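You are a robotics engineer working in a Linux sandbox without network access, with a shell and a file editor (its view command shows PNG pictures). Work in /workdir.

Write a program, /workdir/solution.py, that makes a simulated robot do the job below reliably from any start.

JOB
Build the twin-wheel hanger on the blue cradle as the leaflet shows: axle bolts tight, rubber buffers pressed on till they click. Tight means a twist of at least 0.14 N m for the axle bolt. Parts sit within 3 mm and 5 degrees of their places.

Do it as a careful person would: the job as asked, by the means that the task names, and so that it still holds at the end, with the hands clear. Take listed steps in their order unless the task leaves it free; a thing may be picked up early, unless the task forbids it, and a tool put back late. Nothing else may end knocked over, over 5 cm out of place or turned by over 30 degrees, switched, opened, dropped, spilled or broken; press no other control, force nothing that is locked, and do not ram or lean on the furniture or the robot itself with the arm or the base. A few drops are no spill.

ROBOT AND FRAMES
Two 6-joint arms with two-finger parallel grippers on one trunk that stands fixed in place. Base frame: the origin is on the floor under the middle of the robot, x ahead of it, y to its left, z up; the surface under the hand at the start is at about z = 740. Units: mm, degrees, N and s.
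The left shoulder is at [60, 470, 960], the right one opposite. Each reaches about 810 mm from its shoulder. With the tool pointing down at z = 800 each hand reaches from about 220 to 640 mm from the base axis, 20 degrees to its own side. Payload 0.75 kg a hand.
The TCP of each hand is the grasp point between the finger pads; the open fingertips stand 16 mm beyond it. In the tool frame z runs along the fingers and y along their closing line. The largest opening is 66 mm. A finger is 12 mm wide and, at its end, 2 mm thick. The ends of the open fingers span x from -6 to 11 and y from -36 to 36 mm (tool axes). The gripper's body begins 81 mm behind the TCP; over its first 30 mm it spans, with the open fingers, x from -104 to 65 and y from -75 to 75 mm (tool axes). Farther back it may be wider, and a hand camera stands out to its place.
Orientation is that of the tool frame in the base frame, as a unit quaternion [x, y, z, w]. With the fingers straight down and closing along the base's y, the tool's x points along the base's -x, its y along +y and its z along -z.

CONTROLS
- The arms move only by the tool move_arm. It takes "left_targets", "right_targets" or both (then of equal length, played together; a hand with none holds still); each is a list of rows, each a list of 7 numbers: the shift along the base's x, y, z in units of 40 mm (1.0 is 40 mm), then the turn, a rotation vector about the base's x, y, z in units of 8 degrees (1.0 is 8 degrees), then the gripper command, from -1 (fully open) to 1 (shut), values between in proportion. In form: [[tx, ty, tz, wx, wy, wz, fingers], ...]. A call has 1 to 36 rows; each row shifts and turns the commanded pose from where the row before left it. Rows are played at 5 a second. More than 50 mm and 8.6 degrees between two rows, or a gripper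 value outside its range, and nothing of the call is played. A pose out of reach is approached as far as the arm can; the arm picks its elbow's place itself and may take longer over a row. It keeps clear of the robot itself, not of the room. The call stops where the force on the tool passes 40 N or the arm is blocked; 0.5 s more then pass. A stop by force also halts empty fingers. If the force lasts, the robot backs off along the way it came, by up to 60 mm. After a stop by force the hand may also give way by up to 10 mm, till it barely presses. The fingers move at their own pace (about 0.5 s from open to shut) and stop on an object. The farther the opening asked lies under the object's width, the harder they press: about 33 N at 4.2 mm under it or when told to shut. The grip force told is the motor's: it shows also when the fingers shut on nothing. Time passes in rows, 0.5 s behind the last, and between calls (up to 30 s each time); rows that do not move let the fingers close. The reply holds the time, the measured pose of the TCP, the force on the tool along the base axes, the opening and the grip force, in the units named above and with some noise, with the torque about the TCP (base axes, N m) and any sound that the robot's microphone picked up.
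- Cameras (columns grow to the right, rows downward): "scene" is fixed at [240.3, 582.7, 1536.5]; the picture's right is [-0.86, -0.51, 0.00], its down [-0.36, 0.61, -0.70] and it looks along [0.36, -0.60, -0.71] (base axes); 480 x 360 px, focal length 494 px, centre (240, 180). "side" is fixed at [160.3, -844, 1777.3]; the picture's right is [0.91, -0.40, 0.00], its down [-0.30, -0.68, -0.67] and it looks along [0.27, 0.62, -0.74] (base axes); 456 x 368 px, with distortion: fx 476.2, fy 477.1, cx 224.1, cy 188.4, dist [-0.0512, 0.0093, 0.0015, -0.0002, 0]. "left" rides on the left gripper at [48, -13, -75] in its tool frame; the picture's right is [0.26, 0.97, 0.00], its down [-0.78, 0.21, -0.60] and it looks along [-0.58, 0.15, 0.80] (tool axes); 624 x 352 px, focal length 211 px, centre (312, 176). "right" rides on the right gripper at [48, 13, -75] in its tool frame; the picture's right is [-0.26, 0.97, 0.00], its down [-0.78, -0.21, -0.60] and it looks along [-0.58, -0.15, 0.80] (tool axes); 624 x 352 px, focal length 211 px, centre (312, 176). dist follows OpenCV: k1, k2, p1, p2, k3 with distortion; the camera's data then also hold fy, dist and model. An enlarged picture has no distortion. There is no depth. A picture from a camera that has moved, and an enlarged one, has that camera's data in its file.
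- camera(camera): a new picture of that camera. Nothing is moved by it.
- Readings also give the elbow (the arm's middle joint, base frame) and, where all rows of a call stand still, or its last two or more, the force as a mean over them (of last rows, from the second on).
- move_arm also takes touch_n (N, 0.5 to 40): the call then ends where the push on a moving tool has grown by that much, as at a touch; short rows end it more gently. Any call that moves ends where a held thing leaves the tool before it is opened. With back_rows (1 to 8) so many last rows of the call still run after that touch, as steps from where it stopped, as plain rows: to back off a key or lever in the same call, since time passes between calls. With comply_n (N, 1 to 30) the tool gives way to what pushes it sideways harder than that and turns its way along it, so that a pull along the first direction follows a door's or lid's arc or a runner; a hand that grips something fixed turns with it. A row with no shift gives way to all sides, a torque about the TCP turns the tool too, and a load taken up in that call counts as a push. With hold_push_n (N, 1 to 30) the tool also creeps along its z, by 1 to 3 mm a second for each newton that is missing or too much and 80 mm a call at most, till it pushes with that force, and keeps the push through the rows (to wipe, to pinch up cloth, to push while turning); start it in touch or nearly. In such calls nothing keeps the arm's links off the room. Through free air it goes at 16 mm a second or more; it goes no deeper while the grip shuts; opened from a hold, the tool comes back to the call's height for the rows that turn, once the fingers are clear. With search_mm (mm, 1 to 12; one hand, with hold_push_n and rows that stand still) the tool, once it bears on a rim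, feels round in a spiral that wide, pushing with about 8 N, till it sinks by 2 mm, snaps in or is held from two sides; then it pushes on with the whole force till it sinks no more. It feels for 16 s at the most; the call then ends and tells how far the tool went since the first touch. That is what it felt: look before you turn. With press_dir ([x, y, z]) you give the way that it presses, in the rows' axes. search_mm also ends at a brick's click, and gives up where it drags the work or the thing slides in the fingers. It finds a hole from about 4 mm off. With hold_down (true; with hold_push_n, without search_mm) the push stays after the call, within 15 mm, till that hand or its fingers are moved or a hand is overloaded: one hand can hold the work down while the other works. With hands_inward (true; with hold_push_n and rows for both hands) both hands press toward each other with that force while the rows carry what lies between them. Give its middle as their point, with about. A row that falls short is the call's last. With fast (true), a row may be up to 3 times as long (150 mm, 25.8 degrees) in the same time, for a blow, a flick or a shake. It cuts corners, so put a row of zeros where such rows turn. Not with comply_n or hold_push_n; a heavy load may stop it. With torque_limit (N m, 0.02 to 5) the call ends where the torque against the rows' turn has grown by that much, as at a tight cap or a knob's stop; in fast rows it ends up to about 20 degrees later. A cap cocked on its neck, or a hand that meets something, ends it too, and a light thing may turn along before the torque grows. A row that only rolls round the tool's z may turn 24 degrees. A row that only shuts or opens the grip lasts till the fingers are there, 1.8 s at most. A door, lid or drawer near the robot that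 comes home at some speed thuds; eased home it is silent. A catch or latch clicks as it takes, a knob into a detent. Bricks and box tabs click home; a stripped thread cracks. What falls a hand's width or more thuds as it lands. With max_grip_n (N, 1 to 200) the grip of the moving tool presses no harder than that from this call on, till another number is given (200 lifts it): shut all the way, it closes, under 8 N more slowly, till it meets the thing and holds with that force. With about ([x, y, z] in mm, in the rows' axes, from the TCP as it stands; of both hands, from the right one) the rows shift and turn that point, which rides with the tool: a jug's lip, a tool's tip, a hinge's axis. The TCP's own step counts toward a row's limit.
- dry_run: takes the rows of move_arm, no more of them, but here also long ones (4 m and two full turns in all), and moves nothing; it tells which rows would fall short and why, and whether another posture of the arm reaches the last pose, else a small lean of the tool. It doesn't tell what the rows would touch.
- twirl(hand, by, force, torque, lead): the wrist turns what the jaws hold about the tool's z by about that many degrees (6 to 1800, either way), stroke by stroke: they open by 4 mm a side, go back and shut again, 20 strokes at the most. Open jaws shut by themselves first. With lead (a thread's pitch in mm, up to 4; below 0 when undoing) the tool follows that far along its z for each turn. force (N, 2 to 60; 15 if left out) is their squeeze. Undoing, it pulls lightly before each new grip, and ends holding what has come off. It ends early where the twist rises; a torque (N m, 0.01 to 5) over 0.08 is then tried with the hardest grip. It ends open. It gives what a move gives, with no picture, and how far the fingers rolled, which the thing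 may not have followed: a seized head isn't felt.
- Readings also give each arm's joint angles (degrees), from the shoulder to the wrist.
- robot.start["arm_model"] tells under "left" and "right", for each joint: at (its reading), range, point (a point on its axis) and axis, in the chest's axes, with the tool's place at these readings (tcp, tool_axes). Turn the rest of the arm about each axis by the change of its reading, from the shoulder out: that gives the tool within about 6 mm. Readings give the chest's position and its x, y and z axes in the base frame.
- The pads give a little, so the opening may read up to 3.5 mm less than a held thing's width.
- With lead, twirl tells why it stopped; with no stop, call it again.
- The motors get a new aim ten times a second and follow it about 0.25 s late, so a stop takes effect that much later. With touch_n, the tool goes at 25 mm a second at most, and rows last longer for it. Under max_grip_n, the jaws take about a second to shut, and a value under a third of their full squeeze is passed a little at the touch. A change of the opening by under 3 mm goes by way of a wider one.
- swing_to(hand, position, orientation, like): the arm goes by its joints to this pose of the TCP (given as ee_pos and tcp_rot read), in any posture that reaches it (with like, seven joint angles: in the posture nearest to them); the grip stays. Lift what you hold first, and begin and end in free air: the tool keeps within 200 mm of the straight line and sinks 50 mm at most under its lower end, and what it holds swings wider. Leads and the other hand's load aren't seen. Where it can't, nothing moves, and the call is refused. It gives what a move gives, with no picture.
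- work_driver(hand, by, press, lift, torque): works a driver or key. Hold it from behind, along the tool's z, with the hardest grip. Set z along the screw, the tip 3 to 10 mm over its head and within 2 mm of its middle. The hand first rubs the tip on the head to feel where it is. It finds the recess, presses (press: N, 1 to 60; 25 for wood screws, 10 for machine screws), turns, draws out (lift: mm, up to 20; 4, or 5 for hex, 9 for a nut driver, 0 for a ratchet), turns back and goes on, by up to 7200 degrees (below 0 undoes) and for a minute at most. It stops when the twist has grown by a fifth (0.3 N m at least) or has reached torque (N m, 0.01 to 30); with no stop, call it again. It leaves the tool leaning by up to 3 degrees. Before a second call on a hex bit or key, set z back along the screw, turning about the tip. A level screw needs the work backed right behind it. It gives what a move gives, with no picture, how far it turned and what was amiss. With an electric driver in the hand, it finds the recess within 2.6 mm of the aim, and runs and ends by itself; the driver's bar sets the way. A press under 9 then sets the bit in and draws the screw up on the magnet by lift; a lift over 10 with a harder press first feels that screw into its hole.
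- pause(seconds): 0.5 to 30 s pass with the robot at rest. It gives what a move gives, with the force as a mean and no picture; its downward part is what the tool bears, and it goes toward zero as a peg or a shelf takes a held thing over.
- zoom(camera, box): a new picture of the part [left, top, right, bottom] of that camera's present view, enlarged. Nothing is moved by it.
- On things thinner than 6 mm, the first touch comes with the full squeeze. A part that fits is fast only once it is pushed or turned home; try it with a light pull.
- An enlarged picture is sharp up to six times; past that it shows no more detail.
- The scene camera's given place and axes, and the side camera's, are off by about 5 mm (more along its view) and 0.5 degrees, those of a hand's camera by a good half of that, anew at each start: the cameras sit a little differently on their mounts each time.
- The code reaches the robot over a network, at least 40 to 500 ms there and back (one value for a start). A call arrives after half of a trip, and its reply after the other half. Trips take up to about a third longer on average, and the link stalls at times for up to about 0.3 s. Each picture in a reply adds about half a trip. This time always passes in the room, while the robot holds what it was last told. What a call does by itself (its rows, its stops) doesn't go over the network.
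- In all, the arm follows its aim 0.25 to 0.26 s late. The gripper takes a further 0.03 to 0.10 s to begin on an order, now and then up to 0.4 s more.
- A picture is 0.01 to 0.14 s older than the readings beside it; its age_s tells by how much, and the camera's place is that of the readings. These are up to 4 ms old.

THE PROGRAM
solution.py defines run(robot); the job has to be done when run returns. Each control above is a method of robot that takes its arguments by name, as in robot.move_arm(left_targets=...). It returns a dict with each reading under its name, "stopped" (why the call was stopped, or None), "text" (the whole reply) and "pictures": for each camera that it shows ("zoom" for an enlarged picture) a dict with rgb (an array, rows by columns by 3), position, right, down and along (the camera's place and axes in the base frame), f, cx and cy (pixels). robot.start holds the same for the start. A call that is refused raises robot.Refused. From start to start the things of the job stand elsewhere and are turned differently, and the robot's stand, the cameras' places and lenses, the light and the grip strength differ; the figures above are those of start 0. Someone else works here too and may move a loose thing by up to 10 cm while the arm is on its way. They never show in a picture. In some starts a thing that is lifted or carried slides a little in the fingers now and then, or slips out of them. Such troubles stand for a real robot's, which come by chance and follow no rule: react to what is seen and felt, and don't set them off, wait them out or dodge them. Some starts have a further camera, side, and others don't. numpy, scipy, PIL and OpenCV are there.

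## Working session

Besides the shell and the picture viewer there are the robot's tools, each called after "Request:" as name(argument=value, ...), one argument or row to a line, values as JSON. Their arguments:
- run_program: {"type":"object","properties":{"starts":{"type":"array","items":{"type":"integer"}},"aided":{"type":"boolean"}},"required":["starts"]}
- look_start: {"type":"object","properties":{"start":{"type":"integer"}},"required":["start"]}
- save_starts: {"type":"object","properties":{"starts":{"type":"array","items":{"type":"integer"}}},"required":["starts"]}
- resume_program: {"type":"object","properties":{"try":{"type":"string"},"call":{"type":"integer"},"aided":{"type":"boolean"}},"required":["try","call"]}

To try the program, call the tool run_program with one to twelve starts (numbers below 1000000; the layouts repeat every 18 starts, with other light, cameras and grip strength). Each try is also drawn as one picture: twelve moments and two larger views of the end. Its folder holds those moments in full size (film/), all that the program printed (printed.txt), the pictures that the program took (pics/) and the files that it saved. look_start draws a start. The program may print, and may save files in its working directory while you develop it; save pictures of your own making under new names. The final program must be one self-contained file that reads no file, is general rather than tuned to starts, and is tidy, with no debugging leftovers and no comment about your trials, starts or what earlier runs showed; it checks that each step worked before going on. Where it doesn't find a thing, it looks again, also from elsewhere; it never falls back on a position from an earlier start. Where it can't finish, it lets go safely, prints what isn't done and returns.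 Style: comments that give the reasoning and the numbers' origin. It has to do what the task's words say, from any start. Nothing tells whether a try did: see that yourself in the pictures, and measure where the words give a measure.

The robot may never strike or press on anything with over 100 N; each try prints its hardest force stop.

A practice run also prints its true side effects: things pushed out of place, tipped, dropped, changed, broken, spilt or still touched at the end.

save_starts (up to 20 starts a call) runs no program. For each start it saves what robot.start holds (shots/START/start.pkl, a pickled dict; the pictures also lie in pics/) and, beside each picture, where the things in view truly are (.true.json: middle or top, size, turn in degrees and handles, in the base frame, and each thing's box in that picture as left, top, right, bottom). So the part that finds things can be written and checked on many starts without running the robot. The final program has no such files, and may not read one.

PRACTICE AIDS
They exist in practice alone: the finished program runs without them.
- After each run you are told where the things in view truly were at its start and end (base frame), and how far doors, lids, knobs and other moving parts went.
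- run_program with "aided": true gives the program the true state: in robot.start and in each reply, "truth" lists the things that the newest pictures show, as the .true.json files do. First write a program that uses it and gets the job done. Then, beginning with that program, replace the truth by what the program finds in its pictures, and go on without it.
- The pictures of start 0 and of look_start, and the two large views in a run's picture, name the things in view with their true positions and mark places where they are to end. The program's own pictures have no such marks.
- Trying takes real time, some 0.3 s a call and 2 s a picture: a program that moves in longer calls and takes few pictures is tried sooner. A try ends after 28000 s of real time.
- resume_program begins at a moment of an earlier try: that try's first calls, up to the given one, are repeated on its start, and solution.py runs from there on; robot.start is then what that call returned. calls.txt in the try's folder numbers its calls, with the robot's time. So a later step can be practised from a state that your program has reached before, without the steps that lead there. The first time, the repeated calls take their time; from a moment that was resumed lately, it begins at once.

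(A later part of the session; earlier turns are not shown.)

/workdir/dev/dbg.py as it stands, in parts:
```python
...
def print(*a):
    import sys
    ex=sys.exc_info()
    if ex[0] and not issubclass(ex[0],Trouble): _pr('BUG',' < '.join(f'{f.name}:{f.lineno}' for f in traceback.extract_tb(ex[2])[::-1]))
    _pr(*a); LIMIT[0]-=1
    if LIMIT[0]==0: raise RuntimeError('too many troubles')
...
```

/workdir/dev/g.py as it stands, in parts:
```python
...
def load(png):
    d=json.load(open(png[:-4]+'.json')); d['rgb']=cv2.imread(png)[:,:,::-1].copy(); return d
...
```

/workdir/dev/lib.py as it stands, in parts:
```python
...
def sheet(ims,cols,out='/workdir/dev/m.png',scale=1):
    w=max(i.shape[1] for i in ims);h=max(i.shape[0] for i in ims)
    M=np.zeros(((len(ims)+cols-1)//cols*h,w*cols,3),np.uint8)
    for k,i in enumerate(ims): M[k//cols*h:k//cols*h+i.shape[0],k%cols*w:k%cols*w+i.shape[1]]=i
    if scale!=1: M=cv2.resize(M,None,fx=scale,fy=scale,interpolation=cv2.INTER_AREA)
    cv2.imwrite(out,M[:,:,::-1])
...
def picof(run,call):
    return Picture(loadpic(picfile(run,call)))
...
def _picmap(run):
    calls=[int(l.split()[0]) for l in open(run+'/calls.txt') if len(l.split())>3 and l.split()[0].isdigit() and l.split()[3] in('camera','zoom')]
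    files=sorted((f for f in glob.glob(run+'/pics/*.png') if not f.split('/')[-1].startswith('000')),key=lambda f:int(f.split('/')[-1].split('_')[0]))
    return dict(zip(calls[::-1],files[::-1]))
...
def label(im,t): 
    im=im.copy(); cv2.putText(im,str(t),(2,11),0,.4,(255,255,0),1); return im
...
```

Request:
run_program(
  starts=[342,343,344,345,346,348,349,351,354,356,357,358],
)

```text
start 342: the program ran to its end; ended at 562 s after 445 calls; force stops 0; side effects: tw washer0 is still touched; picture: runs/042_start342/film.png
truly, at the start (base frame, mm): hanger frame middle [592.0, 225.0, 767.0], turned -76.0 degrees; nylon wheel middle [421.0, 29.0, 749.0], turned 155.0 degrees; brass bush middle [598.0, -167.0, 773.0], turned -84.0 degrees; axle washer middle [548.0, -172.0, 770.0], turned -84.0 degrees; nylon wheel middle [410.0, -346.0, 749.0], turned 171.0 degrees; brass bush middle [603.0, -219.0, 773.0], turned -84.0 degrees; axle washer middle [553.0, -224.0, 770.0], turned -84.0 degrees; axle bolt middle [581.0, -300.0, 747.0], turned -135.0 degrees; rubber buffer middle [498.0, -177.0, 769.0], turned -84.0 degrees; axle bolt middle [407.0, -231.0, 747.0], turned -14.0 degrees; rubber buffer middle [503.0, -229.0, 769.0], turned -84.0 degrees; nylon guide middle [485.0, -395.0, 753.0], turned -84.0 degrees; coil spring middle [395.0, -430.0, 751.0], turned -95.0 degrees; nylon guide middle [475.0, -455.0, 753.0], turned -98.0 degrees; latch plate middle [595.0, -435.0, 749.0], turned -87.0 degrees; axle board middle [575.0, -195.0, 756.0], turned -84.0 degrees
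truly, at the end (base frame, mm): hanger frame middle [537.0, 0.0, 770.0], turned -90.0 degrees; nylon wheel middle [585.0, 50.0, 769.0], turned 110.0 degrees; brass bush middle [585.0, 50.0, 773.0], turned 47.0 degrees; axle washer middle [560.0, -165.0, 863.0], turned -83.0 degrees; nylon wheel middle [585.0, -50.0, 769.0], turned 6.0 degrees; brass bush middle [585.0, -50.0, 773.0], turned -139.0 degrees; axle washer middle [552.0, -225.0, 770.0], turned -85.0 degrees; axle bolt middle [581.0, -300.0, 747.0], turned -135.0 degrees; rubber buffer middle [497.0, -178.0, 769.0], turned -85.0 degrees; axle bolt middle [407.0, -231.0, 747.0], turned -14.0 degrees; rubber buffer middle [502.0, -230.0, 769.0], turned -85.0 degrees; axle board middle [574.0, -197.0, 756.0], turned -85.0 degrees; anti-jump disc middle [395.0, 530.0, 749.0], turned -90.0 degrees; anti-jump disc middle [410.0, 450.0, 749.0], turned -90.0 degrees; nylon guide middle [485.0, -395.0, 753.0], turned -84.0 degrees; wax pot middle [510.0, 435.0, 763.0], turned -90.0 degrees
ach its place
lay on the left washer: the washer is held so that it does not reach its place
lay on the left washer: the washer is held so that it does not reach its place
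lay on the left washer: the washer is held so that it does not reach its place
lay on the left washer: the washer is held so that it does not reach its place
lay on the left washer: the washer is held so that it does not reach its place
lay on the left washer: the washer is held so that it does not reach its place
lay on the left washer: the washer is held so that it does not reach its place
lay on the left washer: the washer is held so that it does not reach its place
lay on the left washer: the washer is held so that it does not reach its place
lay on the left washer: the washer is held so that it does not reach its place
lay on the left washer: the washer is held so that it does not reach its place
lay on the left washer: the washer is held so that it does not reach its place
lay on the left washer: the washer is held so that it does not reach its place
lay on the left washer: the washer is held so that it does not reach its place
take the hands clear: the washer is held so that it does not reach its place
take the hands clear: the washer is held so that it does not reach its place
take the hands clear: the washer is held so that it does not reach its place
take the hands clear: the washer is held so that it does not reach its place
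take the hands clear: the washer is held so that it does not reach its place
take the hands clear: the washer is held so that it does not reach its place
take the hands clear: the washer is held so that it does not reach its place
take the hands clear: the washer is held so that it does not reach its place
take the hands clear: the washer is held so that it does not reach its place
take the hands clear: the washer is held so that it does not reach its place
take the hands clear: the washer is held so that it does not reach its place
take the hands clear: the washer is held so that it does not reach its place
take the hands clear: the washer is held so that it does not reach its place
take the hands clear: the washer is held so that it does not reach its place
take the hands clear: the washer is held so that it does not reach its place
Not done: lay on the left washer; lay on the right washer; put in the left bolt; tighten the left bolt; put in the right bolt; tighten the right bolt; press on the left buffer; press on the right buffer; take the hands clear

start 343: the program ran to its end; ended at 1155 s after 801 calls; force stops 0; side effects: none; picture: runs/042_start343/film.png
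truly, at the start (base frame, mm): hanger frame middle [495.0, 217.0, 765.0], turned -2.0 degrees; nylon wheel middle [346.0, 19.0, 749.0], turned 120.0 degrees; brass bush middle [524.0, -217.0, 773.0], turned -90.0 degrees; axle washer middle [474.0, -217.0, 770.0], turned -90.0 degrees; nylon wheel middle [349.0, -135.0, 749.0], turned -159.0 degrees; brass bush middle [524.0, -269.0, 773.0], turned -90.0 degrees; axle washer middle [474.0, -269.0, 770.0], turned -90.0 degrees; axle bolt middle [450.0, -148.0, 747.0], turned 5.0 degrees; rubber buffer middle [424.0, -217.0, 769.0], turned -90.0 degrees; axle bolt middle [343.0, -289.0, 747.0], turned 40.0 degrees; rubber buffer middle [424.0, -269.0, 769.0], turned -90.0 degrees; nylon guide middle [435.0, -395.0, 753.0], turned -84.0 degrees; nylon guide middle [425.0, -455.0, 753.0], turned -98.0 degrees; coil spring middle [345.0, -430.0, 751.0], turned -95.0 degrees; axle board middle [499.0, -243.0, 756.0], turned -90.0 degrees; latch plate middle [545.0, -435.0, 749.0], turned -87.0 degrees
truly, at the end (base frame, mm): hanger frame middle [487.0, 0.0, 770.0], turned -90.0 degrees; nylon wheel middle [535.0, 50.0, 769.0], turned -115.0 degrees; brass bush middle [536.0, 50.0, 773.0], turned -18.0 degrees; axle washer middle [536.0, 50.0, 788.0], turned 168.0 degrees; nylon wheel middle [535.0, -50.0, 769.0], turned 28.0 degrees; brass bush middle [535.0, -50.0, 773.0], turned -166.0 degrees; axle washer middle [535.0, -50.0, 788.0], turned 20.0 degrees; axle bolt middle [536.0, 50.0, 778.0], turned 138.0 degrees; rubber buffer middle [536.0, 106.0, 770.0], turned -135.0 degrees; axle bolt middle [536.0, -50.0, 778.0], turned 158.0 degrees; rubber buffer middle [536.0, -106.0, 770.0], turned 144.0 degrees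; anti-jump disc middle [360.0, 450.0, 749.0], turned -90.0 degrees; coil spring middle [345.0, -430.0, 751.0], turned -95.0 degrees; anti-jump disc middle [345.0, 530.0, 749.0], turned -90.0 degrees; nylon guide middle [425.0, -455.0, 753.0], turned -98.0 degrees; wax pot middle [460.0, 435.0, 763.0], turned -90.0 degrees
press on the left buffer: the buffer is not where it was expected
The hanger is built.

start 344: the program ran to its end; ended at 1411 s after 852 calls; force stops 0; side effects: none; picture: runs/042_start344/film.png
truly, at the start (base frame, mm): hanger frame middle [407.0, 341.0, 765.0], turned 47.0 degrees; nylon wheel middle [342.0, 60.0, 749.0], turned -60.0 degrees; brass bush middle [511.0, -54.0, 773.0], turned -86.0 degrees; axle washer middle [462.0, -58.0, 770.0], turned -86.0 degrees; nylon wheel middle [344.0, -194.0, 749.0], turned -64.0 degrees; brass bush middle [515.0, -106.0, 773.0], turned -86.0 degrees; axle washer middle [466.0, -110.0, 770.0], turned -86.0 degrees; axle bolt middle [625.0, -208.0, 747.0], turned 1.0 degrees; rubber buffer middle [412.0, -62.0, 769.0], turned -86.0 degrees; axle bolt middle [468.0, -179.0, 747.0], turned 9.0 degrees; rubber buffer middle [416.0, -113.0, 769.0], turned -86.0 degrees; nylon guide middle [435.0, -295.0, 753.0], turned -84.0 degrees; coil spring middle [345.0, -330.0, 751.0], turned -95.0 degrees; nylon guide middle [425.0, -355.0, 753.0], turned -98.0 degrees; axle board middle [489.0, -82.0, 756.0], turned -86.0 degrees; latch plate middle [545.0, -335.0, 749.0], turned -87.0 degrees
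truly, at the end (base frame, mm): hanger frame middle [486.0, 99.0, 770.0], turned -90.0 degrees; nylon wheel middle [535.0, 150.0, 769.0], turned 176.0 degrees; brass bush middle [535.0, 149.0, 773.0], turned -27.0 degrees; axle washer middle [535.0, 149.0, 788.0], turned -60.0 degrees; nylon wheel middle [535.0, 50.0, 769.0], turned -167.0 degrees; brass bush middle [535.0, 49.0, 773.0], turned -45.0 degrees; axle washer middle [535.0, 49.0, 788.0], turned -46.0 degrees; axle bolt middle [535.0, 49.0, 778.0], turned 97.0 degrees; rubber buffer middle [536.0, 205.0, 770.0], turned -131.0 degrees; axle bolt middle [535.0, 149.0, 778.0], turned 97.0 degrees; rubber buffer middle [534.0, -7.0, 770.0], turned 5.0 degrees; anti-jump disc middle [360.0, 550.0, 749.0], turned -90.0 degrees; latch bar middle [345.0, -530.0, 746.0], turned -88.0 degrees; wax pot middle [460.0, 535.0, 763.0], turned -90.0 degrees; coil spring middle [345.0, -330.0, 751.0], turned -95.0 degrees; nylon guide middle [425.0, -355.0, 753.0], turned -98.0 degrees
put in the left bush: the bush does not go into its hole
The hanger is built.

start 345: the program ran to its end; ended at 1693 s after 941 calls; force stops 0; side effects: none; picture: runs/042_start345/film.png
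truly, at the start (base frame, mm): hanger frame middle [494.0, 213.0, 766.0], turned -18.0 degrees; nylon wheel middle [313.0, 0.0, 749.0], turned -154.0 degrees; brass bush middle [508.0, -252.0, 773.0], turned -93.0 degrees; axle washer middle [458.0, -249.0, 770.0], turned -93.0 degrees; nylon wheel middle [309.0, -369.0, 749.0], turned -146.0 degrees; brass bush middle [505.0, -304.0, 773.0], turned -93.0 degrees; axle washer middle [455.0, -301.0, 770.0], turned -93.0 degrees; axle bolt middle [494.0, -192.0, 747.0], turned -95.0 degrees; rubber buffer middle [408.0, -246.0, 769.0], turned -93.0 degrees; axle bolt middle [608.0, -166.0, 747.0], turned 102.0 degrees; rubber buffer middle [405.0, -298.0, 769.0], turned -93.0 degrees; nylon guide middle [435.0, -445.0, 753.0], turned -84.0 degrees; axle board middle [481.0, -277.0, 756.0], turned -93.0 degrees; frame rest middle [507.0, 231.0, 746.0], turned -174.0 degrees; coil spring middle [345.0, -480.0, 751.0], turned -95.0 degrees; nylon guide middle [425.0, -505.0, 753.0], turned -98.0 degrees
truly, at the end (base frame, mm): hanger frame middle [486.0, -50.0, 770.0], turned -89.0 degrees; nylon wheel middle [534.0, 1.0, 769.0], turned 121.0 degrees; brass bush middle [534.0, 1.0, 773.0], turned 3.0 degrees; axle washer middle [534.0, 1.0, 788.0], turned -6.0 degrees; nylon wheel middle [536.0, -100.0, 769.0], turned 43.0 degrees; brass bush middle [535.0, -99.0, 773.0], turned 36.0 degrees; axle washer middle [535.0, -99.0, 788.0], turned 81.0 degrees; axle bolt middle [535.0, -99.0, 778.0], turned 81.0 degrees; rubber buffer middle [533.0, 57.0, 770.0], turned 147.0 degrees; axle bolt middle [534.0, 1.0, 778.0], turned 58.0 degrees; rubber buffer middle [535.0, -155.0, 770.0], turned 157.0 degrees; anti-jump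 disc middle [345.0, 480.0, 749.0], turned -90.0 degrees; coil spring middle [345.0, -480.0, 751.0], turned -95.0 degrees; anti-jump disc middle [360.0, 400.0, 749.0], turned -90.0 degrees; nylon guide middle [425.0, -505.0, 753.0], turned -98.0 degrees; nylon guide middle [435.0, -445.0, 753.0], turned -84.0 degrees
slide in the left wheel: the wheel is not under the hole of its fork
slide in the left wheel: the wheel is not under the hole of its fork
slide in the left wheel: the wheel is not under the hole of its fork
slide in the right wheel: the right arm was stopped in row 8 (right hand): the held thing left the tool; the commanded pose is now the measured one
lay on the right washer: the washer is not in line with its bush
The hanger is built.

start 346: the program ran to its end; ended at 1437 s after 1027 calls; force stops 0; side effects: none; picture: runs/042_start346/film.png
truly, at the start (base frame, mm): hanger frame middle [458.0, 229.0, 766.0], turned -72.0 degrees; nylon wheel middle [321.0, -218.0, 749.0], turned 83.0 degrees; brass bush middle [503.0, -189.0, 773.0], turned -88.0 degrees; axle washer middle [453.0, -190.0, 770.0], turned -88.0 degrees; nylon wheel middle [296.0, -54.0, 749.0], turned 95.0 degrees; brass bush middle [505.0, -241.0, 773.0], turned -88.0 degrees; axle washer middle [455.0, -242.0, 770.0], turned -88.0 degrees; axle bolt middle [288.0, -139.0, 747.0], turned -76.0 degrees; rubber buffer middle [403.0, -192.0, 769.0], turned -88.0 degrees; axle bolt middle [413.0, -340.0, 747.0], turned -74.0 degrees; rubber buffer middle [405.0, -244.0, 769.0], turned -88.0 degrees; nylon guide middle [385.0, -395.0, 753.0], turned -84.0 degrees; nylon guide middle [375.0, -455.0, 753.0], turned -98.0 degrees; axle board middle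 [479.0, -216.0, 756.0], turned -88.0 degrees; frame rest middle [477.0, 251.0, 746.0], turned 168.0 degrees; coil spring middle [295.0, -430.0, 751.0], turned -95.0 degrees
truly, at the end (base frame, mm): hanger frame middle [437.0, 0.0, 770.0], turned -90.0 degrees; nylon wheel middle [485.0, -50.0, 769.0], turned -137.0 degrees; brass bush middle [485.0, 50.0, 773.0], turned -78.0 degrees; axle washer middle [485.0, 50.0, 788.0], turned 7.0 degrees; nylon wheel middle [485.0, 50.0, 769.0], turned -161.0 degrees; brass bush middle [486.0, -50.0, 773.0], turned 11.0 degrees; axle washer middle [486.0, -50.0, 788.0], turned 40.0 degrees; axle bolt middle [485.0, 50.0, 778.0], turned 83.0 degrees; rubber buffer middle [485.0, 106.0, 770.0], turned 15.0 degrees; axle bolt middle [486.0, -50.0, 778.0], turned 56.0 degrees; rubber buffer middle [486.0, -106.0, 770.0], turned 35.0 degrees; anti-jump disc middle [310.0, 450.0, 749.0], turned -90.0 degrees; nylon guide middle [375.0, -455.0, 753.0], turned -98.0 degrees; coil spring middle [295.0, -430.0, 751.0], turned -95.0 degrees; wax pot middle [410.0, 435.0, 763.0], turned -90.0 degrees; anti-jump disc middle [295.0, 530.0, 749.0], turned -90.0 degrees
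put the frame on its pins: the frame tips in the fingers
put in the left bush: the bush does not go into its hole
put in the left bush: the bush does not go into its hole
The hanger is built.

start 348: the program ran to its end; ended at 1356 s after 889 calls; force stops 0; side effects: none; picture: runs/042_start348/film.png
truly, at the start (base frame, mm): hanger frame middle [525.0, 257.0, 766.0], turned 94.0 degrees; nylon wheel middle [381.0, -158.0, 749.0], turned 8.0 degrees; brass bush middle [566.0, -193.0, 773.0], turned -91.0 degrees; axle washer middle [516.0, -192.0, 770.0], turned -91.0 degrees; nylon wheel middle [373.0, -260.0, 749.0], turned 69.0 degrees; brass bush middle [565.0, -245.0, 773.0], turned -91.0 degrees; axle washer middle [515.0, -244.0, 770.0], turned -91.0 degrees; axle bolt middle [676.0, -91.0, 747.0], turned -32.0 degrees; rubber buffer middle [466.0, -192.0, 769.0], turned -91.0 degrees; axle bolt middle [660.0, -342.0, 747.0], turned -106.0 degrees; rubber buffer middle [465.0, -244.0, 769.0], turned -91.0 degrees; nylon guide middle [485.0, -395.0, 753.0], turned -84.0 degrees; coil spring middle [395.0, -430.0, 751.0], turned -95.0 degrees; nylon guide middle [475.0, -455.0, 753.0], turned -98.0 degrees; latch plate middle [595.0, -435.0, 749.0], turned -87.0 degrees; axle board middle [541.0, -218.0, 756.0], turned -91.0 degrees
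truly, at the end (base frame, mm): hanger frame middle [536.0, 0.0, 770.0], turned -90.0 degrees; nylon wheel middle [585.0, 50.0, 769.0], turned 48.0 degrees; brass bush middle [584.0, 50.0, 773.0], turned -44.0 degrees; axle washer middle [584.0, 50.0, 788.0], turned -152.0 degrees; nylon wheel middle [585.0, -50.0, 769.0], turned 171.0 degrees; brass bush middle [585.0, -49.0, 773.0], turned -10.0 degrees; axle washer middle [584.0, -50.0, 788.0], turned 1.0 degrees; axle bolt middle [584.0, 50.0, 778.0], turned 88.0 degrees; rubber buffer middle [584.0, 106.0, 770.0], turned 152.0 degrees; axle bolt middle [585.0, -50.0, 778.0], turned 64.0 degrees; rubber buffer middle [585.0, -106.0, 770.0], turned 79.0 degrees; coil spring middle [395.0, -430.0, 751.0], turned -95.0 degrees; anti-jump disc middle [410.0, 450.0, 749.0], turned -90.0 degrees; nylon guide middle [475.0, -455.0, 753.0], turned -98.0 degrees; nylon guide middle [485.0, -395.0, 753.0], turned -84.0 degrees; latch bar middle [395.0, -630.0, 746.0], turned -88.0 degrees
The hanger is built.

start 349: the program ran to its end; ended at 1390 s after 890 calls; force stops 0; side effects: none; picture: runs/042_start349/film.png
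truly, at the start (base frame, mm): hanger frame middle [345.0, 349.0, 766.0], turned -68.0 degrees; nylon wheel middle [273.0, -89.0, 749.0], turned 47.0 degrees; brass bush middle [520.0, -84.0, 773.0], turned -89.0 degrees; axle washer middle [470.0, -84.0, 770.0], turned -89.0 degrees; nylon wheel middle [321.0, -217.0, 749.0], turned -78.0 degrees; brass bush middle [521.0, -136.0, 773.0], turned -89.0 degrees; axle washer middle [471.0, -136.0, 770.0], turned -89.0 degrees; axle bolt middle [298.0, 16.0, 747.0], turned -118.0 degrees; rubber buffer middle [420.0, -85.0, 769.0], turned -89.0 degrees; axle bolt middle [595.0, -246.0, 747.0], turned -11.0 degrees; rubber buffer middle [421.0, -137.0, 769.0], turned -89.0 degrees; nylon guide middle [385.0, -295.0, 753.0], turned -84.0 degrees; nylon guide middle [375.0, -355.0, 753.0], turned -98.0 degrees; coil spring middle [295.0, -330.0, 751.0], turned -95.0 degrees; latch plate middle [495.0, -335.0, 749.0], turned -87.0 degrees; axle board middle [496.0, -110.0, 756.0], turned -89.0 degrees
truly, at the end (base frame, mm): hanger frame middle [436.0, 99.0, 770.0], turned -91.0 degrees; nylon wheel middle [485.0, 149.0, 769.0], turned -142.0 degrees; brass bush middle [485.0, 149.0, 773.0], turned -20.0 degrees; axle washer middle [485.0, 149.0, 788.0], turned -52.0 degrees; nylon wheel middle [484.0, 49.0, 769.0], turned 143.0 degrees; brass bush middle [484.0, 49.0, 773.0], turned -46.0 degrees; axle washer middle [484.0, 49.0, 788.0], turned -19.0 degrees; axle bolt middle [485.0, 149.0, 778.0], turned 116.0 degrees; rubber buffer middle [486.0, 205.0, 770.0], turned -130.0 degrees; axle bolt middle [484.0, 49.0, 778.0], turned 86.0 degrees; rubber buffer middle [483.0, -7.0, 770.0], turned 48.0 degrees;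 anti-jump disc middle [310.0, 550.0, 749.0], turned -90.0 degrees; wax pot middle [410.0, 535.0, 763.0], turned -90.0 degrees; latch bar middle [295.0, -530.0, 746.0], turned -88.0 degrees; nylon guide middle [375.0, -355.0, 753.0], turned -98.0 degrees; coil spring middle [295.0, -330.0, 751.0], turned -95.0 degrees
put in the left bush: the bush does not go into its hole
The hanger is built.

start 351: the program ran to its end; ended at 1337 s after 973 calls; force stops 0; side effects: none; picture: runs/042_start351/film.png
truly, at the start (base frame, mm): hanger frame middle [445.0, 238.0, 761.0], turned 67.0 degrees; nylon wheel middle [310.0, 9.0, 749.0], turned 135.0 degrees; brass bush middle [482.0, -203.0, 773.0], turned -73.0 degrees; axle washer middle [434.0, -218.0, 770.0], turned -73.0 degrees; nylon wheel middle [284.0, -297.0, 749.0], turned -13.0 degrees; brass bush middle [497.0, -253.0, 773.0], turned -73.0 degrees; axle washer middle [449.0, -268.0, 770.0], turned -73.0 degrees; axle bolt middle [341.0, -110.0, 747.0], turned -171.0 degrees; rubber buffer middle [386.0, -233.0, 769.0], turned -73.0 degrees; axle bolt middle [584.0, -36.0, 747.0], turned -165.0 degrees; rubber buffer middle [402.0, -282.0, 769.0], turned -73.0 degrees; nylon guide middle [385.0, -395.0, 753.0], turned -84.0 degrees; axle board middle [466.0, -235.0, 756.0], turned -73.0 degrees; frame rest middle [364.0, 244.0, 746.0], turned 161.0 degrees; coil spring middle [295.0, -430.0, 751.0], turned -95.0 degrees; nylon guide middle [375.0, -455.0, 753.0], turned -98.0 degrees
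truly, at the end (base frame, mm): hanger frame middle [437.0, 1.0, 770.0], turned -90.0 degrees; nylon wheel middle [485.0, 50.0, 769.0], turned -80.0 degrees; brass bush middle [485.0, 51.0, 773.0], turned 14.0 degrees; axle washer middle [485.0, 51.0, 788.0], turned -19.0 degrees; nylon wheel middle [485.0, -49.0, 769.0], turned 130.0 degrees; brass bush middle [485.0, -49.0, 773.0], turned 41.0 degrees; axle washer middle [485.0, -49.0, 788.0], turned 53.0 degrees; axle bolt middle [486.0, -49.0, 778.0], turned 57.0 degrees; rubber buffer middle [485.0, 107.0, 770.0], turned -161.0 degrees; axle bolt middle [485.0, 51.0, 778.0], turned 75.0 degrees; rubber buffer middle [486.0, -105.0, 770.0], turned 49.0 degrees; anti-jump disc middle [310.0, 450.0, 749.0], turned -90.0 degrees; nylon guide middle [375.0, -455.0, 753.0], turned -98.0 degrees; coil spring middle [295.0, -430.0, 751.0], turned -95.0 degrees; wax pot middle [410.0, 435.0, 763.0], turned -90.0 degrees; anti-jump disc middle [295.0, 530.0, 749.0], turned -90.0 degrees
slide in the right wheel: the right arm was stopped in row 2 (right hand): the held thing left the tool; the commanded pose is now the measured one
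slide in the right wheel: the wheel is out of reach
slide in the right wheel: the wheel is out of reach
slide in the right wheel: the wheel is out of reach
slide in the right wheel: the grip on the wheel failed
slide in the right wheel: the wheel is not where it was expected
The hanger is built.

start 354: the program ran to its end; ended at 1416 s after 927 calls; force stops 0; side effects: none; picture: runs/042_start354/film.png
truly, at the start (base frame, mm): hanger frame middle [473.0, 327.0, 766.0], turned -62.0 degrees; nylon wheel middle [358.0, 111.0, 749.0], turned 163.0 degrees; brass bush middle [540.0, -99.0, 773.0], turned -90.0 degrees; axle washer middle [490.0, -99.0, 770.0], turned -90.0 degrees; nylon wheel middle [344.0, -77.0, 749.0], turned 7.0 degrees; brass bush middle [540.0, -151.0, 773.0], turned -90.0 degrees; axle washer middle [490.0, -151.0, 770.0], turned -90.0 degrees; axle bolt middle [566.0, -208.0, 747.0], turned 25.0 degrees; rubber buffer middle [440.0, -99.0, 769.0], turned -90.0 degrees; axle bolt middle [593.0, -11.0, 747.0], turned 168.0 degrees; rubber buffer middle [440.0, -151.0, 769.0], turned -90.0 degrees; axle board middle [515.0, -125.0, 756.0], turned -90.0 degrees; nylon guide middle [435.0, -295.0, 753.0], turned -84.0 degrees; coil spring middle [345.0, -330.0, 751.0], turned -95.0 degrees; nylon guide middle [425.0, -355.0, 753.0], turned -98.0 degrees; latch plate middle [545.0, -335.0, 749.0], turned -87.0 degrees
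truly, at the end (base frame, mm): hanger frame middle [486.0, 101.0, 770.0], turned -90.0 degrees; nylon wheel middle [535.0, 150.0, 769.0], turned 52.0 degrees; brass bush middle [535.0, 150.0, 773.0], turned -82.0 degrees; axle washer middle [535.0, 150.0, 788.0], turned -13.0 degrees; nylon wheel middle [535.0, 51.0, 769.0], turned 78.0 degrees; brass bush middle [534.0, 51.0, 773.0], turned -123.0 degrees; axle washer middle [534.0, 51.0, 788.0], turned -159.0 degrees; axle bolt middle [534.0, 50.0, 778.0], turned 74.0 degrees; rubber buffer middle [535.0, 206.0, 770.0], turned -125.0 degrees; axle bolt middle [534.0, 150.0, 778.0], turned 156.0 degrees; rubber buffer middle [534.0, -6.0, 770.0], turned -160.0 degrees; latch bar middle [345.0, -530.0, 746.0], turned -88.0 degrees; anti-jump disc middle [360.0, 550.0, 749.0], turned -90.0 degrees; wax pot middle [460.0, 535.0, 763.0], turned -90.0 degrees; coil spring middle [345.0, -330.0, 751.0], turned -95.0 degrees; nylon guide middle [425.0, -355.0, 753.0], turned -98.0 degrees
lay on the right washer: the washer is not in line with its bush
lay on the right washer: the right arm was stopped in row 2 (right hand): the held thing left the tool; the commanded pose is now the measured one
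The hanger is built.

start 356: the program ran to its end; ended at 1831 s after 923 calls; force stops 1, the hardest at 43 N; side effects: tw buffer0 is still touched; picture: runs/042_start356/film.png
truly, at the start (base frame, mm): hanger frame middle [448.0, 411.0, 766.0], turned 141.0 degrees; nylon wheel middle [330.0, 93.0, 749.0], turned -90.0 degrees; brass bush middle [548.0, -40.0, 773.0], turned -89.0 degrees; axle washer middle [498.0, -40.0, 770.0], turned -89.0 degrees; nylon wheel middle [431.0, -172.0, 749.0], turned 98.0 degrees; brass bush middle [549.0, -92.0, 773.0], turned -89.0 degrees; axle washer middle [499.0, -92.0, 770.0], turned -89.0 degrees; axle bolt middle [649.0, -159.0, 747.0], turned 91.0 degrees; rubber buffer middle [448.0, -41.0, 769.0], turned -89.0 degrees; axle bolt middle [294.0, -150.0, 747.0], turned 127.0 degrees; rubber buffer middle [449.0, -93.0, 769.0], turned -89.0 degrees; coil spring middle [345.0, -280.0, 751.0], turned -95.0 degrees; nylon guide middle [435.0, -245.0, 753.0], turned -84.0 degrees; nylon guide middle [425.0, -305.0, 753.0], turned -98.0 degrees; axle board middle [523.0, -66.0, 756.0], turned -89.0 degrees; latch plate middle [545.0, -285.0, 749.0], turned -87.0 degrees
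truly, at the end (base frame, mm): hanger frame middle [486.0, 150.0, 770.0], turned -90.0 degrees; nylon wheel middle [535.0, 200.0, 769.0], turned -158.0 degrees; brass bush middle [535.0, 200.0, 773.0], turned -28.0 degrees; axle washer middle [535.0, 200.0, 788.0], turned -50.0 degrees; nylon wheel middle [534.0, 100.0, 769.0], turned -12.0 degrees; brass bush middle [534.0, 100.0, 773.0], turned -98.0 degrees; axle washer middle [534.0, 100.0, 788.0], turned -43.0 degrees; axle bolt middle [535.0, 200.0, 778.0], turned 120.0 degrees; rubber buffer middle [533.0, 220.0, 858.0], turned -36.0 degrees; axle bolt middle [534.0, 100.0, 778.0], turned 112.0 degrees; rubber buffer middle [449.0, -93.0, 769.0], turned -89.0 degrees; frame rest middle [412.0, 392.0, 746.0], turned 179.0 degrees; leaflet middle [768.0, 192.0, 873.0], turned -81.0 degrees; latch bar middle [345.0, -480.0, 746.0], turned -88.0 degrees; nylon guide middle [425.0, -305.0, 753.0], turned -98.0 degrees; coil spring middle [345.0, -280.0, 751.0], turned -95.0 degrees
 force on the tool passed its limit at 43 N (the readings are from after the stop); the commanded pose is now the measured one
press on the left buffer: the buffer is held so that it does not reach its place
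press on the left buffer: the buffer is held so that it does not reach its place
press on the left buffer: the buffer is held so that it does not reach its place
press on the left buffer: the buffer is held so that it does not reach its place
press on the left buffer: the buffer is held so that it does not reach its place
press on the left buffer: the buffer is held so that it does not reach its place
press on the left buffer: the buffer is held so that it does not reach its place
press on the left buffer: the buffer is held so that it does not reach its place
press on the left buffer: the buffer is held so that it does not reach its place
press on the left buffer: the buffer is held so that it does not reach its place
press on the left buffer: the buffer is held so that it does not reach its place
press on the left buffer: the buffer is held so that it does not reach its place
press on the left buffer: the buffer is held so that it does not reach its place
press on the left buffer: the buffer is held so that it does not reach its place
take the hands clear: the buffer is held so that it does not reach its place
take the hands clear: the buffer is held so that it does not reach its place
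take the hands clear: the buffer is held so that it does not reach its place
take the hands clear: the buffer is held so that it does not reach its place
take the hands clear: the buffer is held so that it does not reach its place
take the hands clear: the buffer is held so that it does not reach its place
take the hands clear: the buffer is held so that it does not reach its place
take the hands clear: the buffer is held so that it does not reach its place
take the hands clear: the buffer is held so that it does not reach its place
take the hands clear: the buffer is held so that it does not reach its place
take the hands clear: the buffer is held so that it does not reach its place
take the hands clear: the buffer is held so that it does not reach its place
take the hands clear: the buffer is held so that it does not reach its place
take the hands clear: the buffer is held so that it does not reach its place
take the hands clear: the buffer is held so that it does not reach its place
Not done: press on the left buffer; press on the right buffer; take the hands clear

start 357: the program ran to its end; ended at 1576 s after 908 calls; force stops 0; side effects: none; picture: runs/042_start357/film.png
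truly, at the start (base frame, mm): hanger frame middle [407.0, 387.0, 766.0], turned 166.0 degrees; nylon wheel middle [360.0, 197.0, 749.0], turned -56.0 degrees; brass bush middle [559.0, -100.0, 773.0], turned -90.0 degrees; axle washer middle [509.0, -100.0, 770.0], turned -90.0 degrees; nylon wheel middle [377.0, -208.0, 749.0], turned 105.0 degrees; brass bush middle [560.0, -152.0, 773.0], turned -90.0 degrees; axle washer middle [510.0, -152.0, 770.0], turned -90.0 degrees; axle bolt middle [418.0, -34.0, 747.0], turned -78.0 degrees; rubber buffer middle [459.0, -100.0, 769.0], turned -90.0 degrees; axle bolt middle [347.0, 13.0, 747.0], turned 173.0 degrees; rubber buffer middle [460.0, -152.0, 769.0], turned -90.0 degrees; nylon guide middle [435.0, -295.0, 753.0], turned -84.0 degrees; coil spring middle [345.0, -330.0, 751.0], turned -95.0 degrees; nylon guide middle [425.0, -355.0, 753.0], turned -98.0 degrees; axle board middle [535.0, -126.0, 756.0], turned -90.0 degrees; latch plate middle [545.0, -335.0, 749.0], turned -87.0 degrees
truly, at the end (base frame, mm): hanger frame middle [486.0, 100.0, 770.0], turned -90.0 degrees; nylon wheel middle [534.0, 150.0, 769.0], turned 170.0 degrees; brass bush middle [535.0, 150.0, 773.0], turned 30.0 degrees; axle washer middle [535.0, 150.0, 788.0], turned -20.0 degrees; nylon wheel middle [535.0, 50.0, 769.0], turned 37.0 degrees; brass bush middle [535.0, 50.0, 773.0], turned -43.0 degrees; axle washer middle [535.0, 50.0, 788.0], turned -150.0 degrees; axle bolt middle [535.0, 150.0, 778.0], turned -1.0 degrees; rubber buffer middle [535.0, 206.0, 770.0], turned -100.0 degrees; axle bolt middle [535.0, 50.0, 778.0], turned 70.0 degrees; rubber buffer middle [535.0, -6.0, 770.0], turned -4.0 degrees;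 latch bar middle [345.0, -530.0, 746.0], turned -88.0 degrees; anti-jump disc middle [360.0, 550.0, 749.0], turned -90.0 degrees; frame rest middle [363.0, 374.0, 746.0], turned -172.0 degrees; wax pot middle [460.0, 535.0, 763.0], turned -90.0 degrees; coil spring middle [345.0, -330.0, 751.0], turned -95.0 degrees
slide in the left wheel: the wheel is not where it was expected
lay on the left washer: the washer is not in line with its bush
The hanger is built.

start 358: the program ran to its end; ended at 1336 s after 813 calls; force stops 0; side effects: none; picture: runs/042_start358/film.png
truly, at the start (base frame, mm): hanger frame middle [427.0, 180.0, 764.0], turned -14.0 degrees; nylon wheel middle [609.0, -149.0, 749.0], turned 127.0 degrees; brass bush middle [532.0, -258.0, 773.0], turned -88.0 degrees; axle washer middle [482.0, -260.0, 770.0], turned -88.0 degrees; nylon wheel middle [354.0, -74.0, 749.0], turned -120.0 degrees; brass bush middle [534.0, -310.0, 773.0], turned -88.0 degrees; axle washer middle [484.0, -312.0, 770.0], turned -88.0 degrees; axle bolt middle [365.0, -407.0, 747.0], turned 70.0 degrees; rubber buffer middle [432.0, -262.0, 769.0], turned -88.0 degrees; axle bolt middle [488.0, -181.0, 747.0], turned -79.0 degrees; rubber buffer middle [434.0, -314.0, 769.0], turned -88.0 degrees; frame rest middle [396.0, 165.0, 746.0], turned -164.0 degrees; nylon guide middle [435.0, -445.0, 753.0], turned -84.0 degrees; coil spring middle [345.0, -480.0, 751.0], turned -95.0 degrees; axle board middle [508.0, -285.0, 756.0], turned -88.0 degrees; nylon guide middle [425.0, -505.0, 753.0], turned -98.0 degrees
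truly, at the end (base frame, mm): hanger frame middle [487.0, -49.0, 770.0], turned -89.0 degrees; nylon wheel middle [535.0, 1.0, 769.0], turned 162.0 degrees; brass bush middle [535.0, 1.0, 773.0], turned 78.0 degrees; axle washer middle [535.0, 2.0, 788.0], turned 60.0 degrees; nylon wheel middle [536.0, -99.0, 769.0], turned -15.0 degrees; brass bush middle [536.0, -99.0, 773.0], turned 13.0 degrees; axle washer middle [536.0, -99.0, 788.0], turned 98.0 degrees; axle bolt middle [536.0, -99.0, 778.0], turned 49.0 degrees; rubber buffer middle [534.0, 57.0, 770.0], turned 117.0 degrees; axle bolt middle [535.0, 1.0, 778.0], turned 78.0 degrees; rubber buffer middle [536.0, -155.0, 770.0], turned 43.0 degrees; anti-jump disc middle [345.0, 480.0, 749.0], turned -90.0 degrees; coil spring middle [345.0, -480.0, 751.0], turned -95.0 degrees; anti-jump disc middle [360.0, 400.0, 749.0], turned -90.0 degrees; nylon guide middle [425.0, -505.0, 753.0], turned -98.0 degrees; nylon guide middle [435.0, -445.0, 753.0], turned -84.0 degrees
The hanger is built.
```

```bash
cd /workdir; for r in 342 356; do uniq -c runs/042_start$r/printed.txt | cut -c1-250; ls runs/042_start$r; done; tail -75 runs/042_start342/calls.txt | head -45 | cut -c1-220; ls runs/042_start342/pics | tail -12
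```

```text
     15 lay on the left washer: the washer is held so that it does not reach its place
     15 take the hands clear: the washer is held so that it does not reach its place
      1 Not done: lay on the left washer; lay on the right washer; put in the left bolt; tighten the left bolt; put in the right bolt; tighten the right bolt; press on the left buffer; press on the right buffer; take the hands clear
calls.txt
film
film.png
pics
printed.txt
solution.py
      1 slide in the right wheel: the right arm was stopped in row 1 (right hand): the held thing left the tool; the commanded pose is now the measured one
      1 press on the left buffer: the left arm was stopped in row 14 (left hand): the force on the tool passed its limit at 43 N (the readings are from after the stop); the commanded pose is now the measured one
     14 press on the left buffer: the buffer is held so that it does not reach its place
     15 take the hands clear: the buffer is held so that it does not reach its place
      1 Not done: press on the left buffer; press on the right buffer; take the hands clear
calls.txt
film
film.png
pics
printed.txt
solution.py
371 481.4 s swing_to
372 482.4 s move_arm
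373 483.3 s swing_to
374 484.6 s swing_to
375 485.7 s move_arm
376 486.5 s swing_to
377 487.9 s swing_to
378 488.9 s move_arm
379 489.8 s swing_to
380 491.2 s swing_to
381 492.2 s move_arm
382 493.1 s swing_to
383 494.6 s swing_to
384 495.6 s move_arm
385 496.4 s swing_to
386 497.8 s swing_to
387 498.8 s move_arm
388 499.7 s swing_to
389 501.1 s swing_to
390 502.1 s move_arm
391 503.0 s swing_to
392 504.4 s swing_to
393 505.5 s move_arm
394 506.3 s swing_to
395 507.7 s swing_to
396 508.7 s move_arm
397 509.6 s swing_to
398 510.9 s swing_to
399 511.9 s move_arm
400 512.8 s swing_to
401 514.1 s swing_to
402 515.2 s move_arm
403 516.0 s swing_to
404 517.4 s swing_to
405 518.4 s move_arm
406 519.3 s swing_to
407 520.6 s swing_to
408 521.7 s move_arm
409 522.5 s swing_to
410 523.9 s swing_to
411 524.9 s move_arm
412 525.8 s swing_to
413 527.1 s swing_to
414 528.2 s move_arm
415 529.0 s swing_to
344_right.json
344_right.png
345_zoom.json
345_zoom.png
379_right.json
379_right.png
380_zoom.json
380_zoom.png
385_right.json
385_right.png
386_zoom.json
386_zoom.png
```

View /workdir/runs/042_start342/film.png

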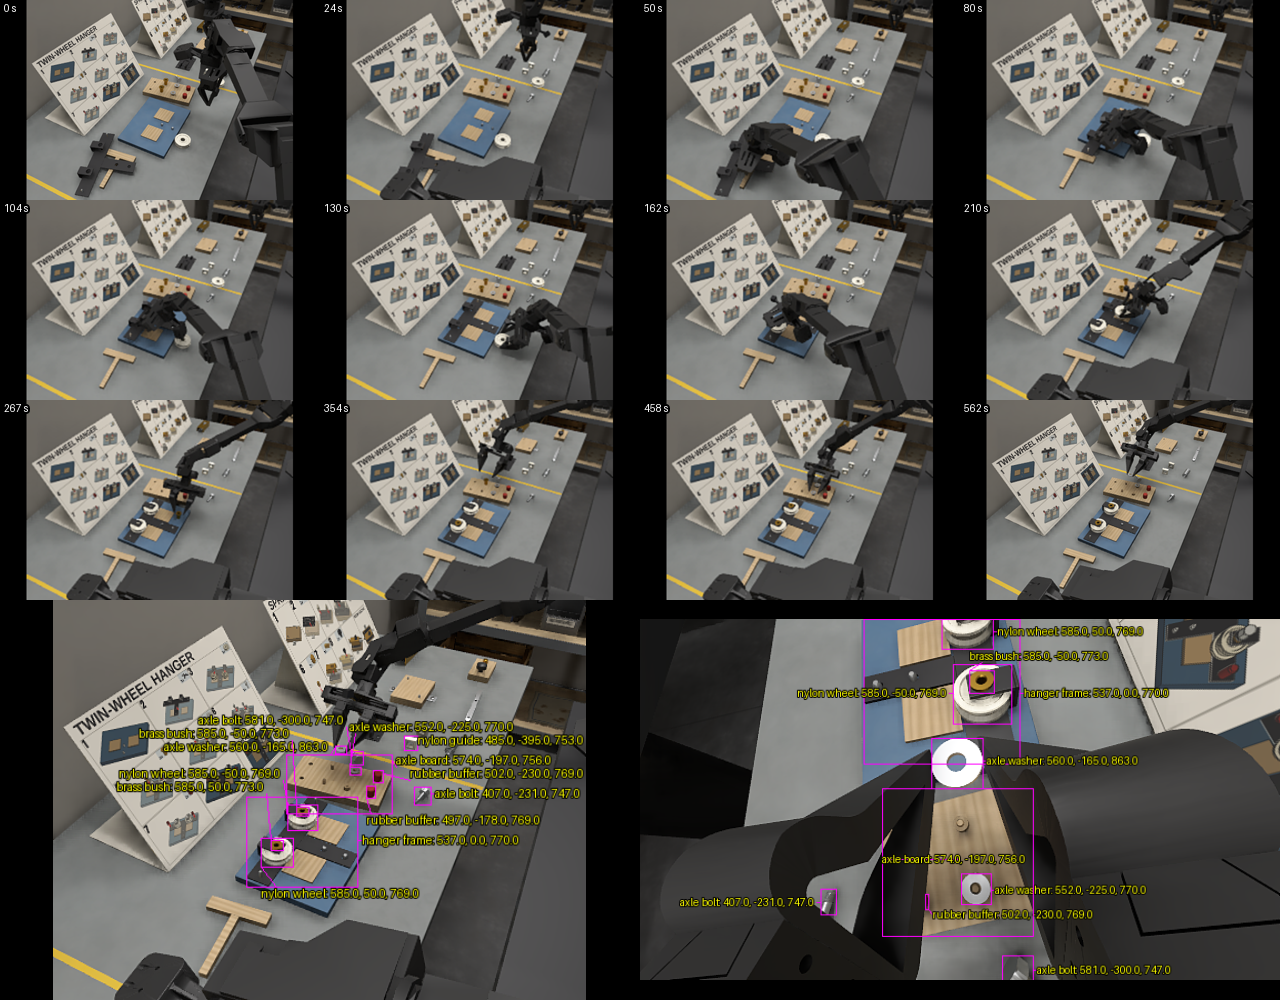

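View /workdir/runs/042_start356/film.png

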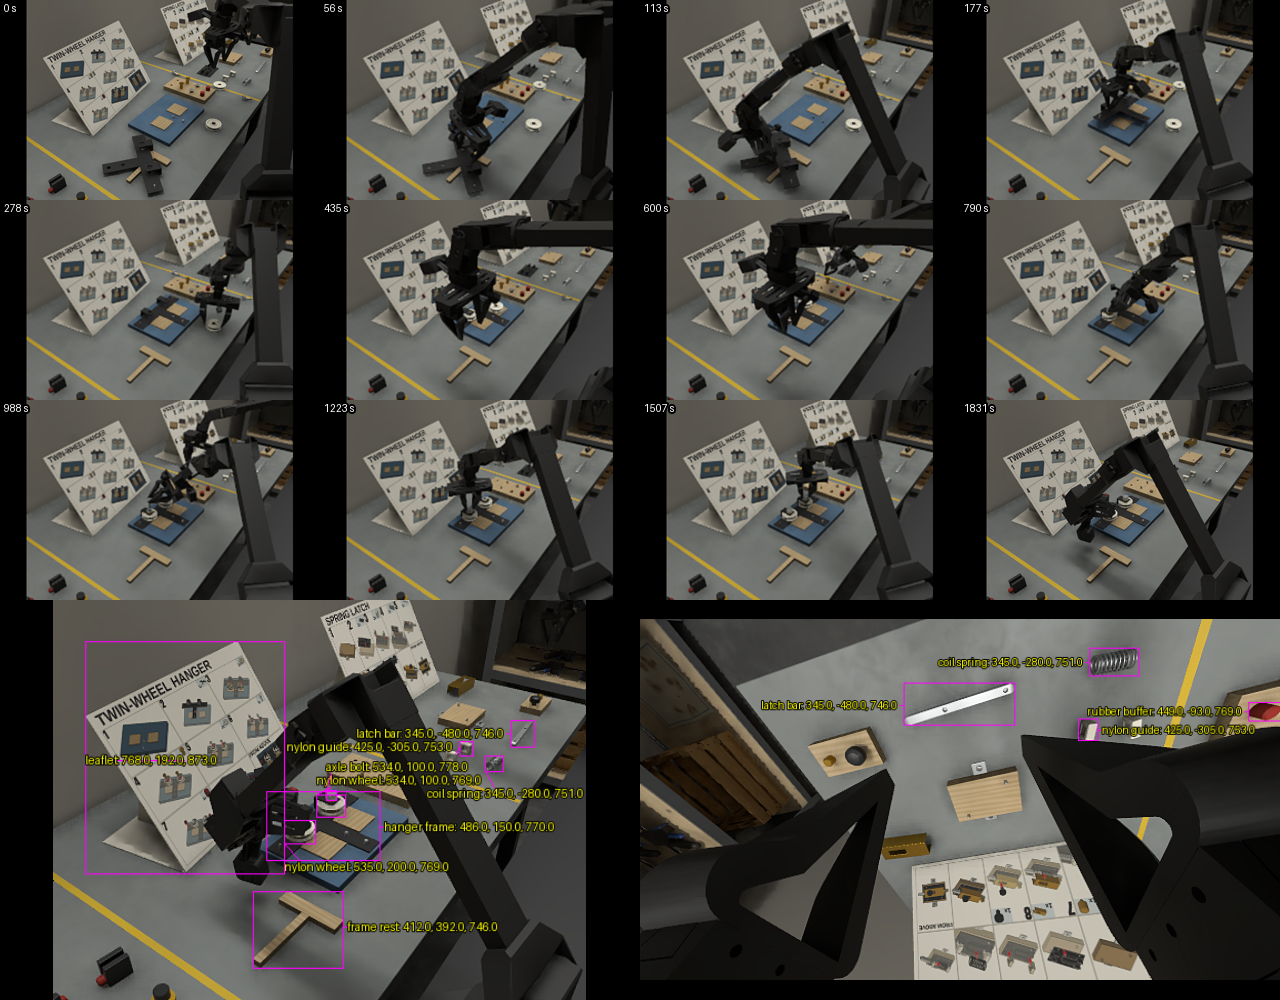

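```bash
cd /workdir; grep -v -E "^[0-9]+ [0-9.]+ s (swing_to|move_arm)$" runs/042_start356/calls.txt | tail -8; awk '$1>=812 && $1<=850' runs/042_start356/calls.txt | tr '\n' ';'; echo; python3 - <<'E'
exec(open('/workdir/dev/lib.py').read())
for r,k in (('356',6),('342',2)):
    run=glob.glob('/workdir/runs/042*'+r)[0]
    m=_picmap(run); cs=sorted(m)[-k:]
    for c in cs:
        d=json.load(open(m[c][:-4]+'.json')); print(r,c,m[c][-14:],d['position'],np.round(d['along'],2),np.round(d['right'],2))
    if r=='356': ims=[label(picof(run,c).rgb,c) for c in cs]
ims+=[cv2.imread(f)[:,:,::-1] for f in sorted(glob.glob('/workdir/runs/042_start356/film/*'))[-1:]]
sheet(ims,3,scale=0.75)
E
ls runs/042_start356/film
```

```text
814 1600.8 s camera
815 1601.6 s zoom
826 1625.5 s camera
827 1626.3 s zoom
830 1633.8 s camera
831 1634.5 s zoom
832 1635.5 s camera
833 1636.2 s zoom
812 1598.3 s zoom;813 1600.3 s move_arm;814 1600.8 s camera;815 1601.6 s zoom;816 1605.5 s move_arm;817 1606.9 s move_arm;818 1608.1 s move_arm;819 1609.3 s move_arm;820 1610.5 s move_arm;821 1611.7 s move_arm;822 1612.9 s move_arm;823 1615.1 s move_arm;824 1616.8 s move_arm;825 1625.1 s move_arm;826 1625.5 s camera;827 1626.3 s zoom;828 1628.8 s move_arm;829 1633.3 s move_arm;830 1633.8 s camera;831 1634.5 s zoom;832 1635.5 s camera;833 1636.2 s zoom;834 1641.2 s move_arm;835 1642.4 s swing_to;836 1643.8 s move_arm;837 1648.2 s move_arm;838 1649.4 s swing_to;839 1651.2 s move_arm;840 1652.6 s swing_to;841 1654.0 s move_arm;842 1655.2 s swing_to;843 1659.1 s swing_to;844 1660.5 s move_arm;845 1661.7 s swing_to;846 1665.5 s swing_to;847 1666.9 s move_arm;848 1668.1 s swing_to;849 1671.9 s swing_to;850 1673.3 s move_arm;
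356 826 s/890_left.png [547.8, 302.8, 911.1] [-0.11 -0.32 -0.94] [-0.88 -0.41  0.24]
356 827 s/891_zoom.png [547.8, 302.8, 911.0] [-0.11 -0.32 -0.94] [-0.88 -0.41  0.24]
356 830 /894_right.png [352.7, 11.1, 916.5] [ 0.59  0.59 -0.54] [-0.65  0.75  0.11]
356 831 s/895_zoom.png [352.7, 11.2, 916.6] [ 0.59  0.59 -0.54] [-0.65  0.75  0.11]
356 832 s/896_left.png [544.6, 305.7, 881.6] [-0.11 -0.38 -0.92] [-0.88 -0.4   0.27]
356 833 s/897_zoom.png [544.6, 305.7, 881.5] [-0.11 -0.38 -0.92] [-0.88 -0.4   0.27]
342 344 /385_right.png [555.3, -200.2, 891.5] [-0.17  0.2  -0.96] [ 0.96 -0.19 -0.21]
342 345 s/386_zoom.png [555.3, -200.2, 891.5] [-0.17  0.2  -0.96] [ 0.96 -0.19 -0.21]
00_0s.png
01_56s.png
02_113s.png
03_177s.png
04_278s.png
05_435s.png
06_600s.png
07_790s.png
08_988s.png
09_1223s.png
10_1507s.png
11_1831s.png
```

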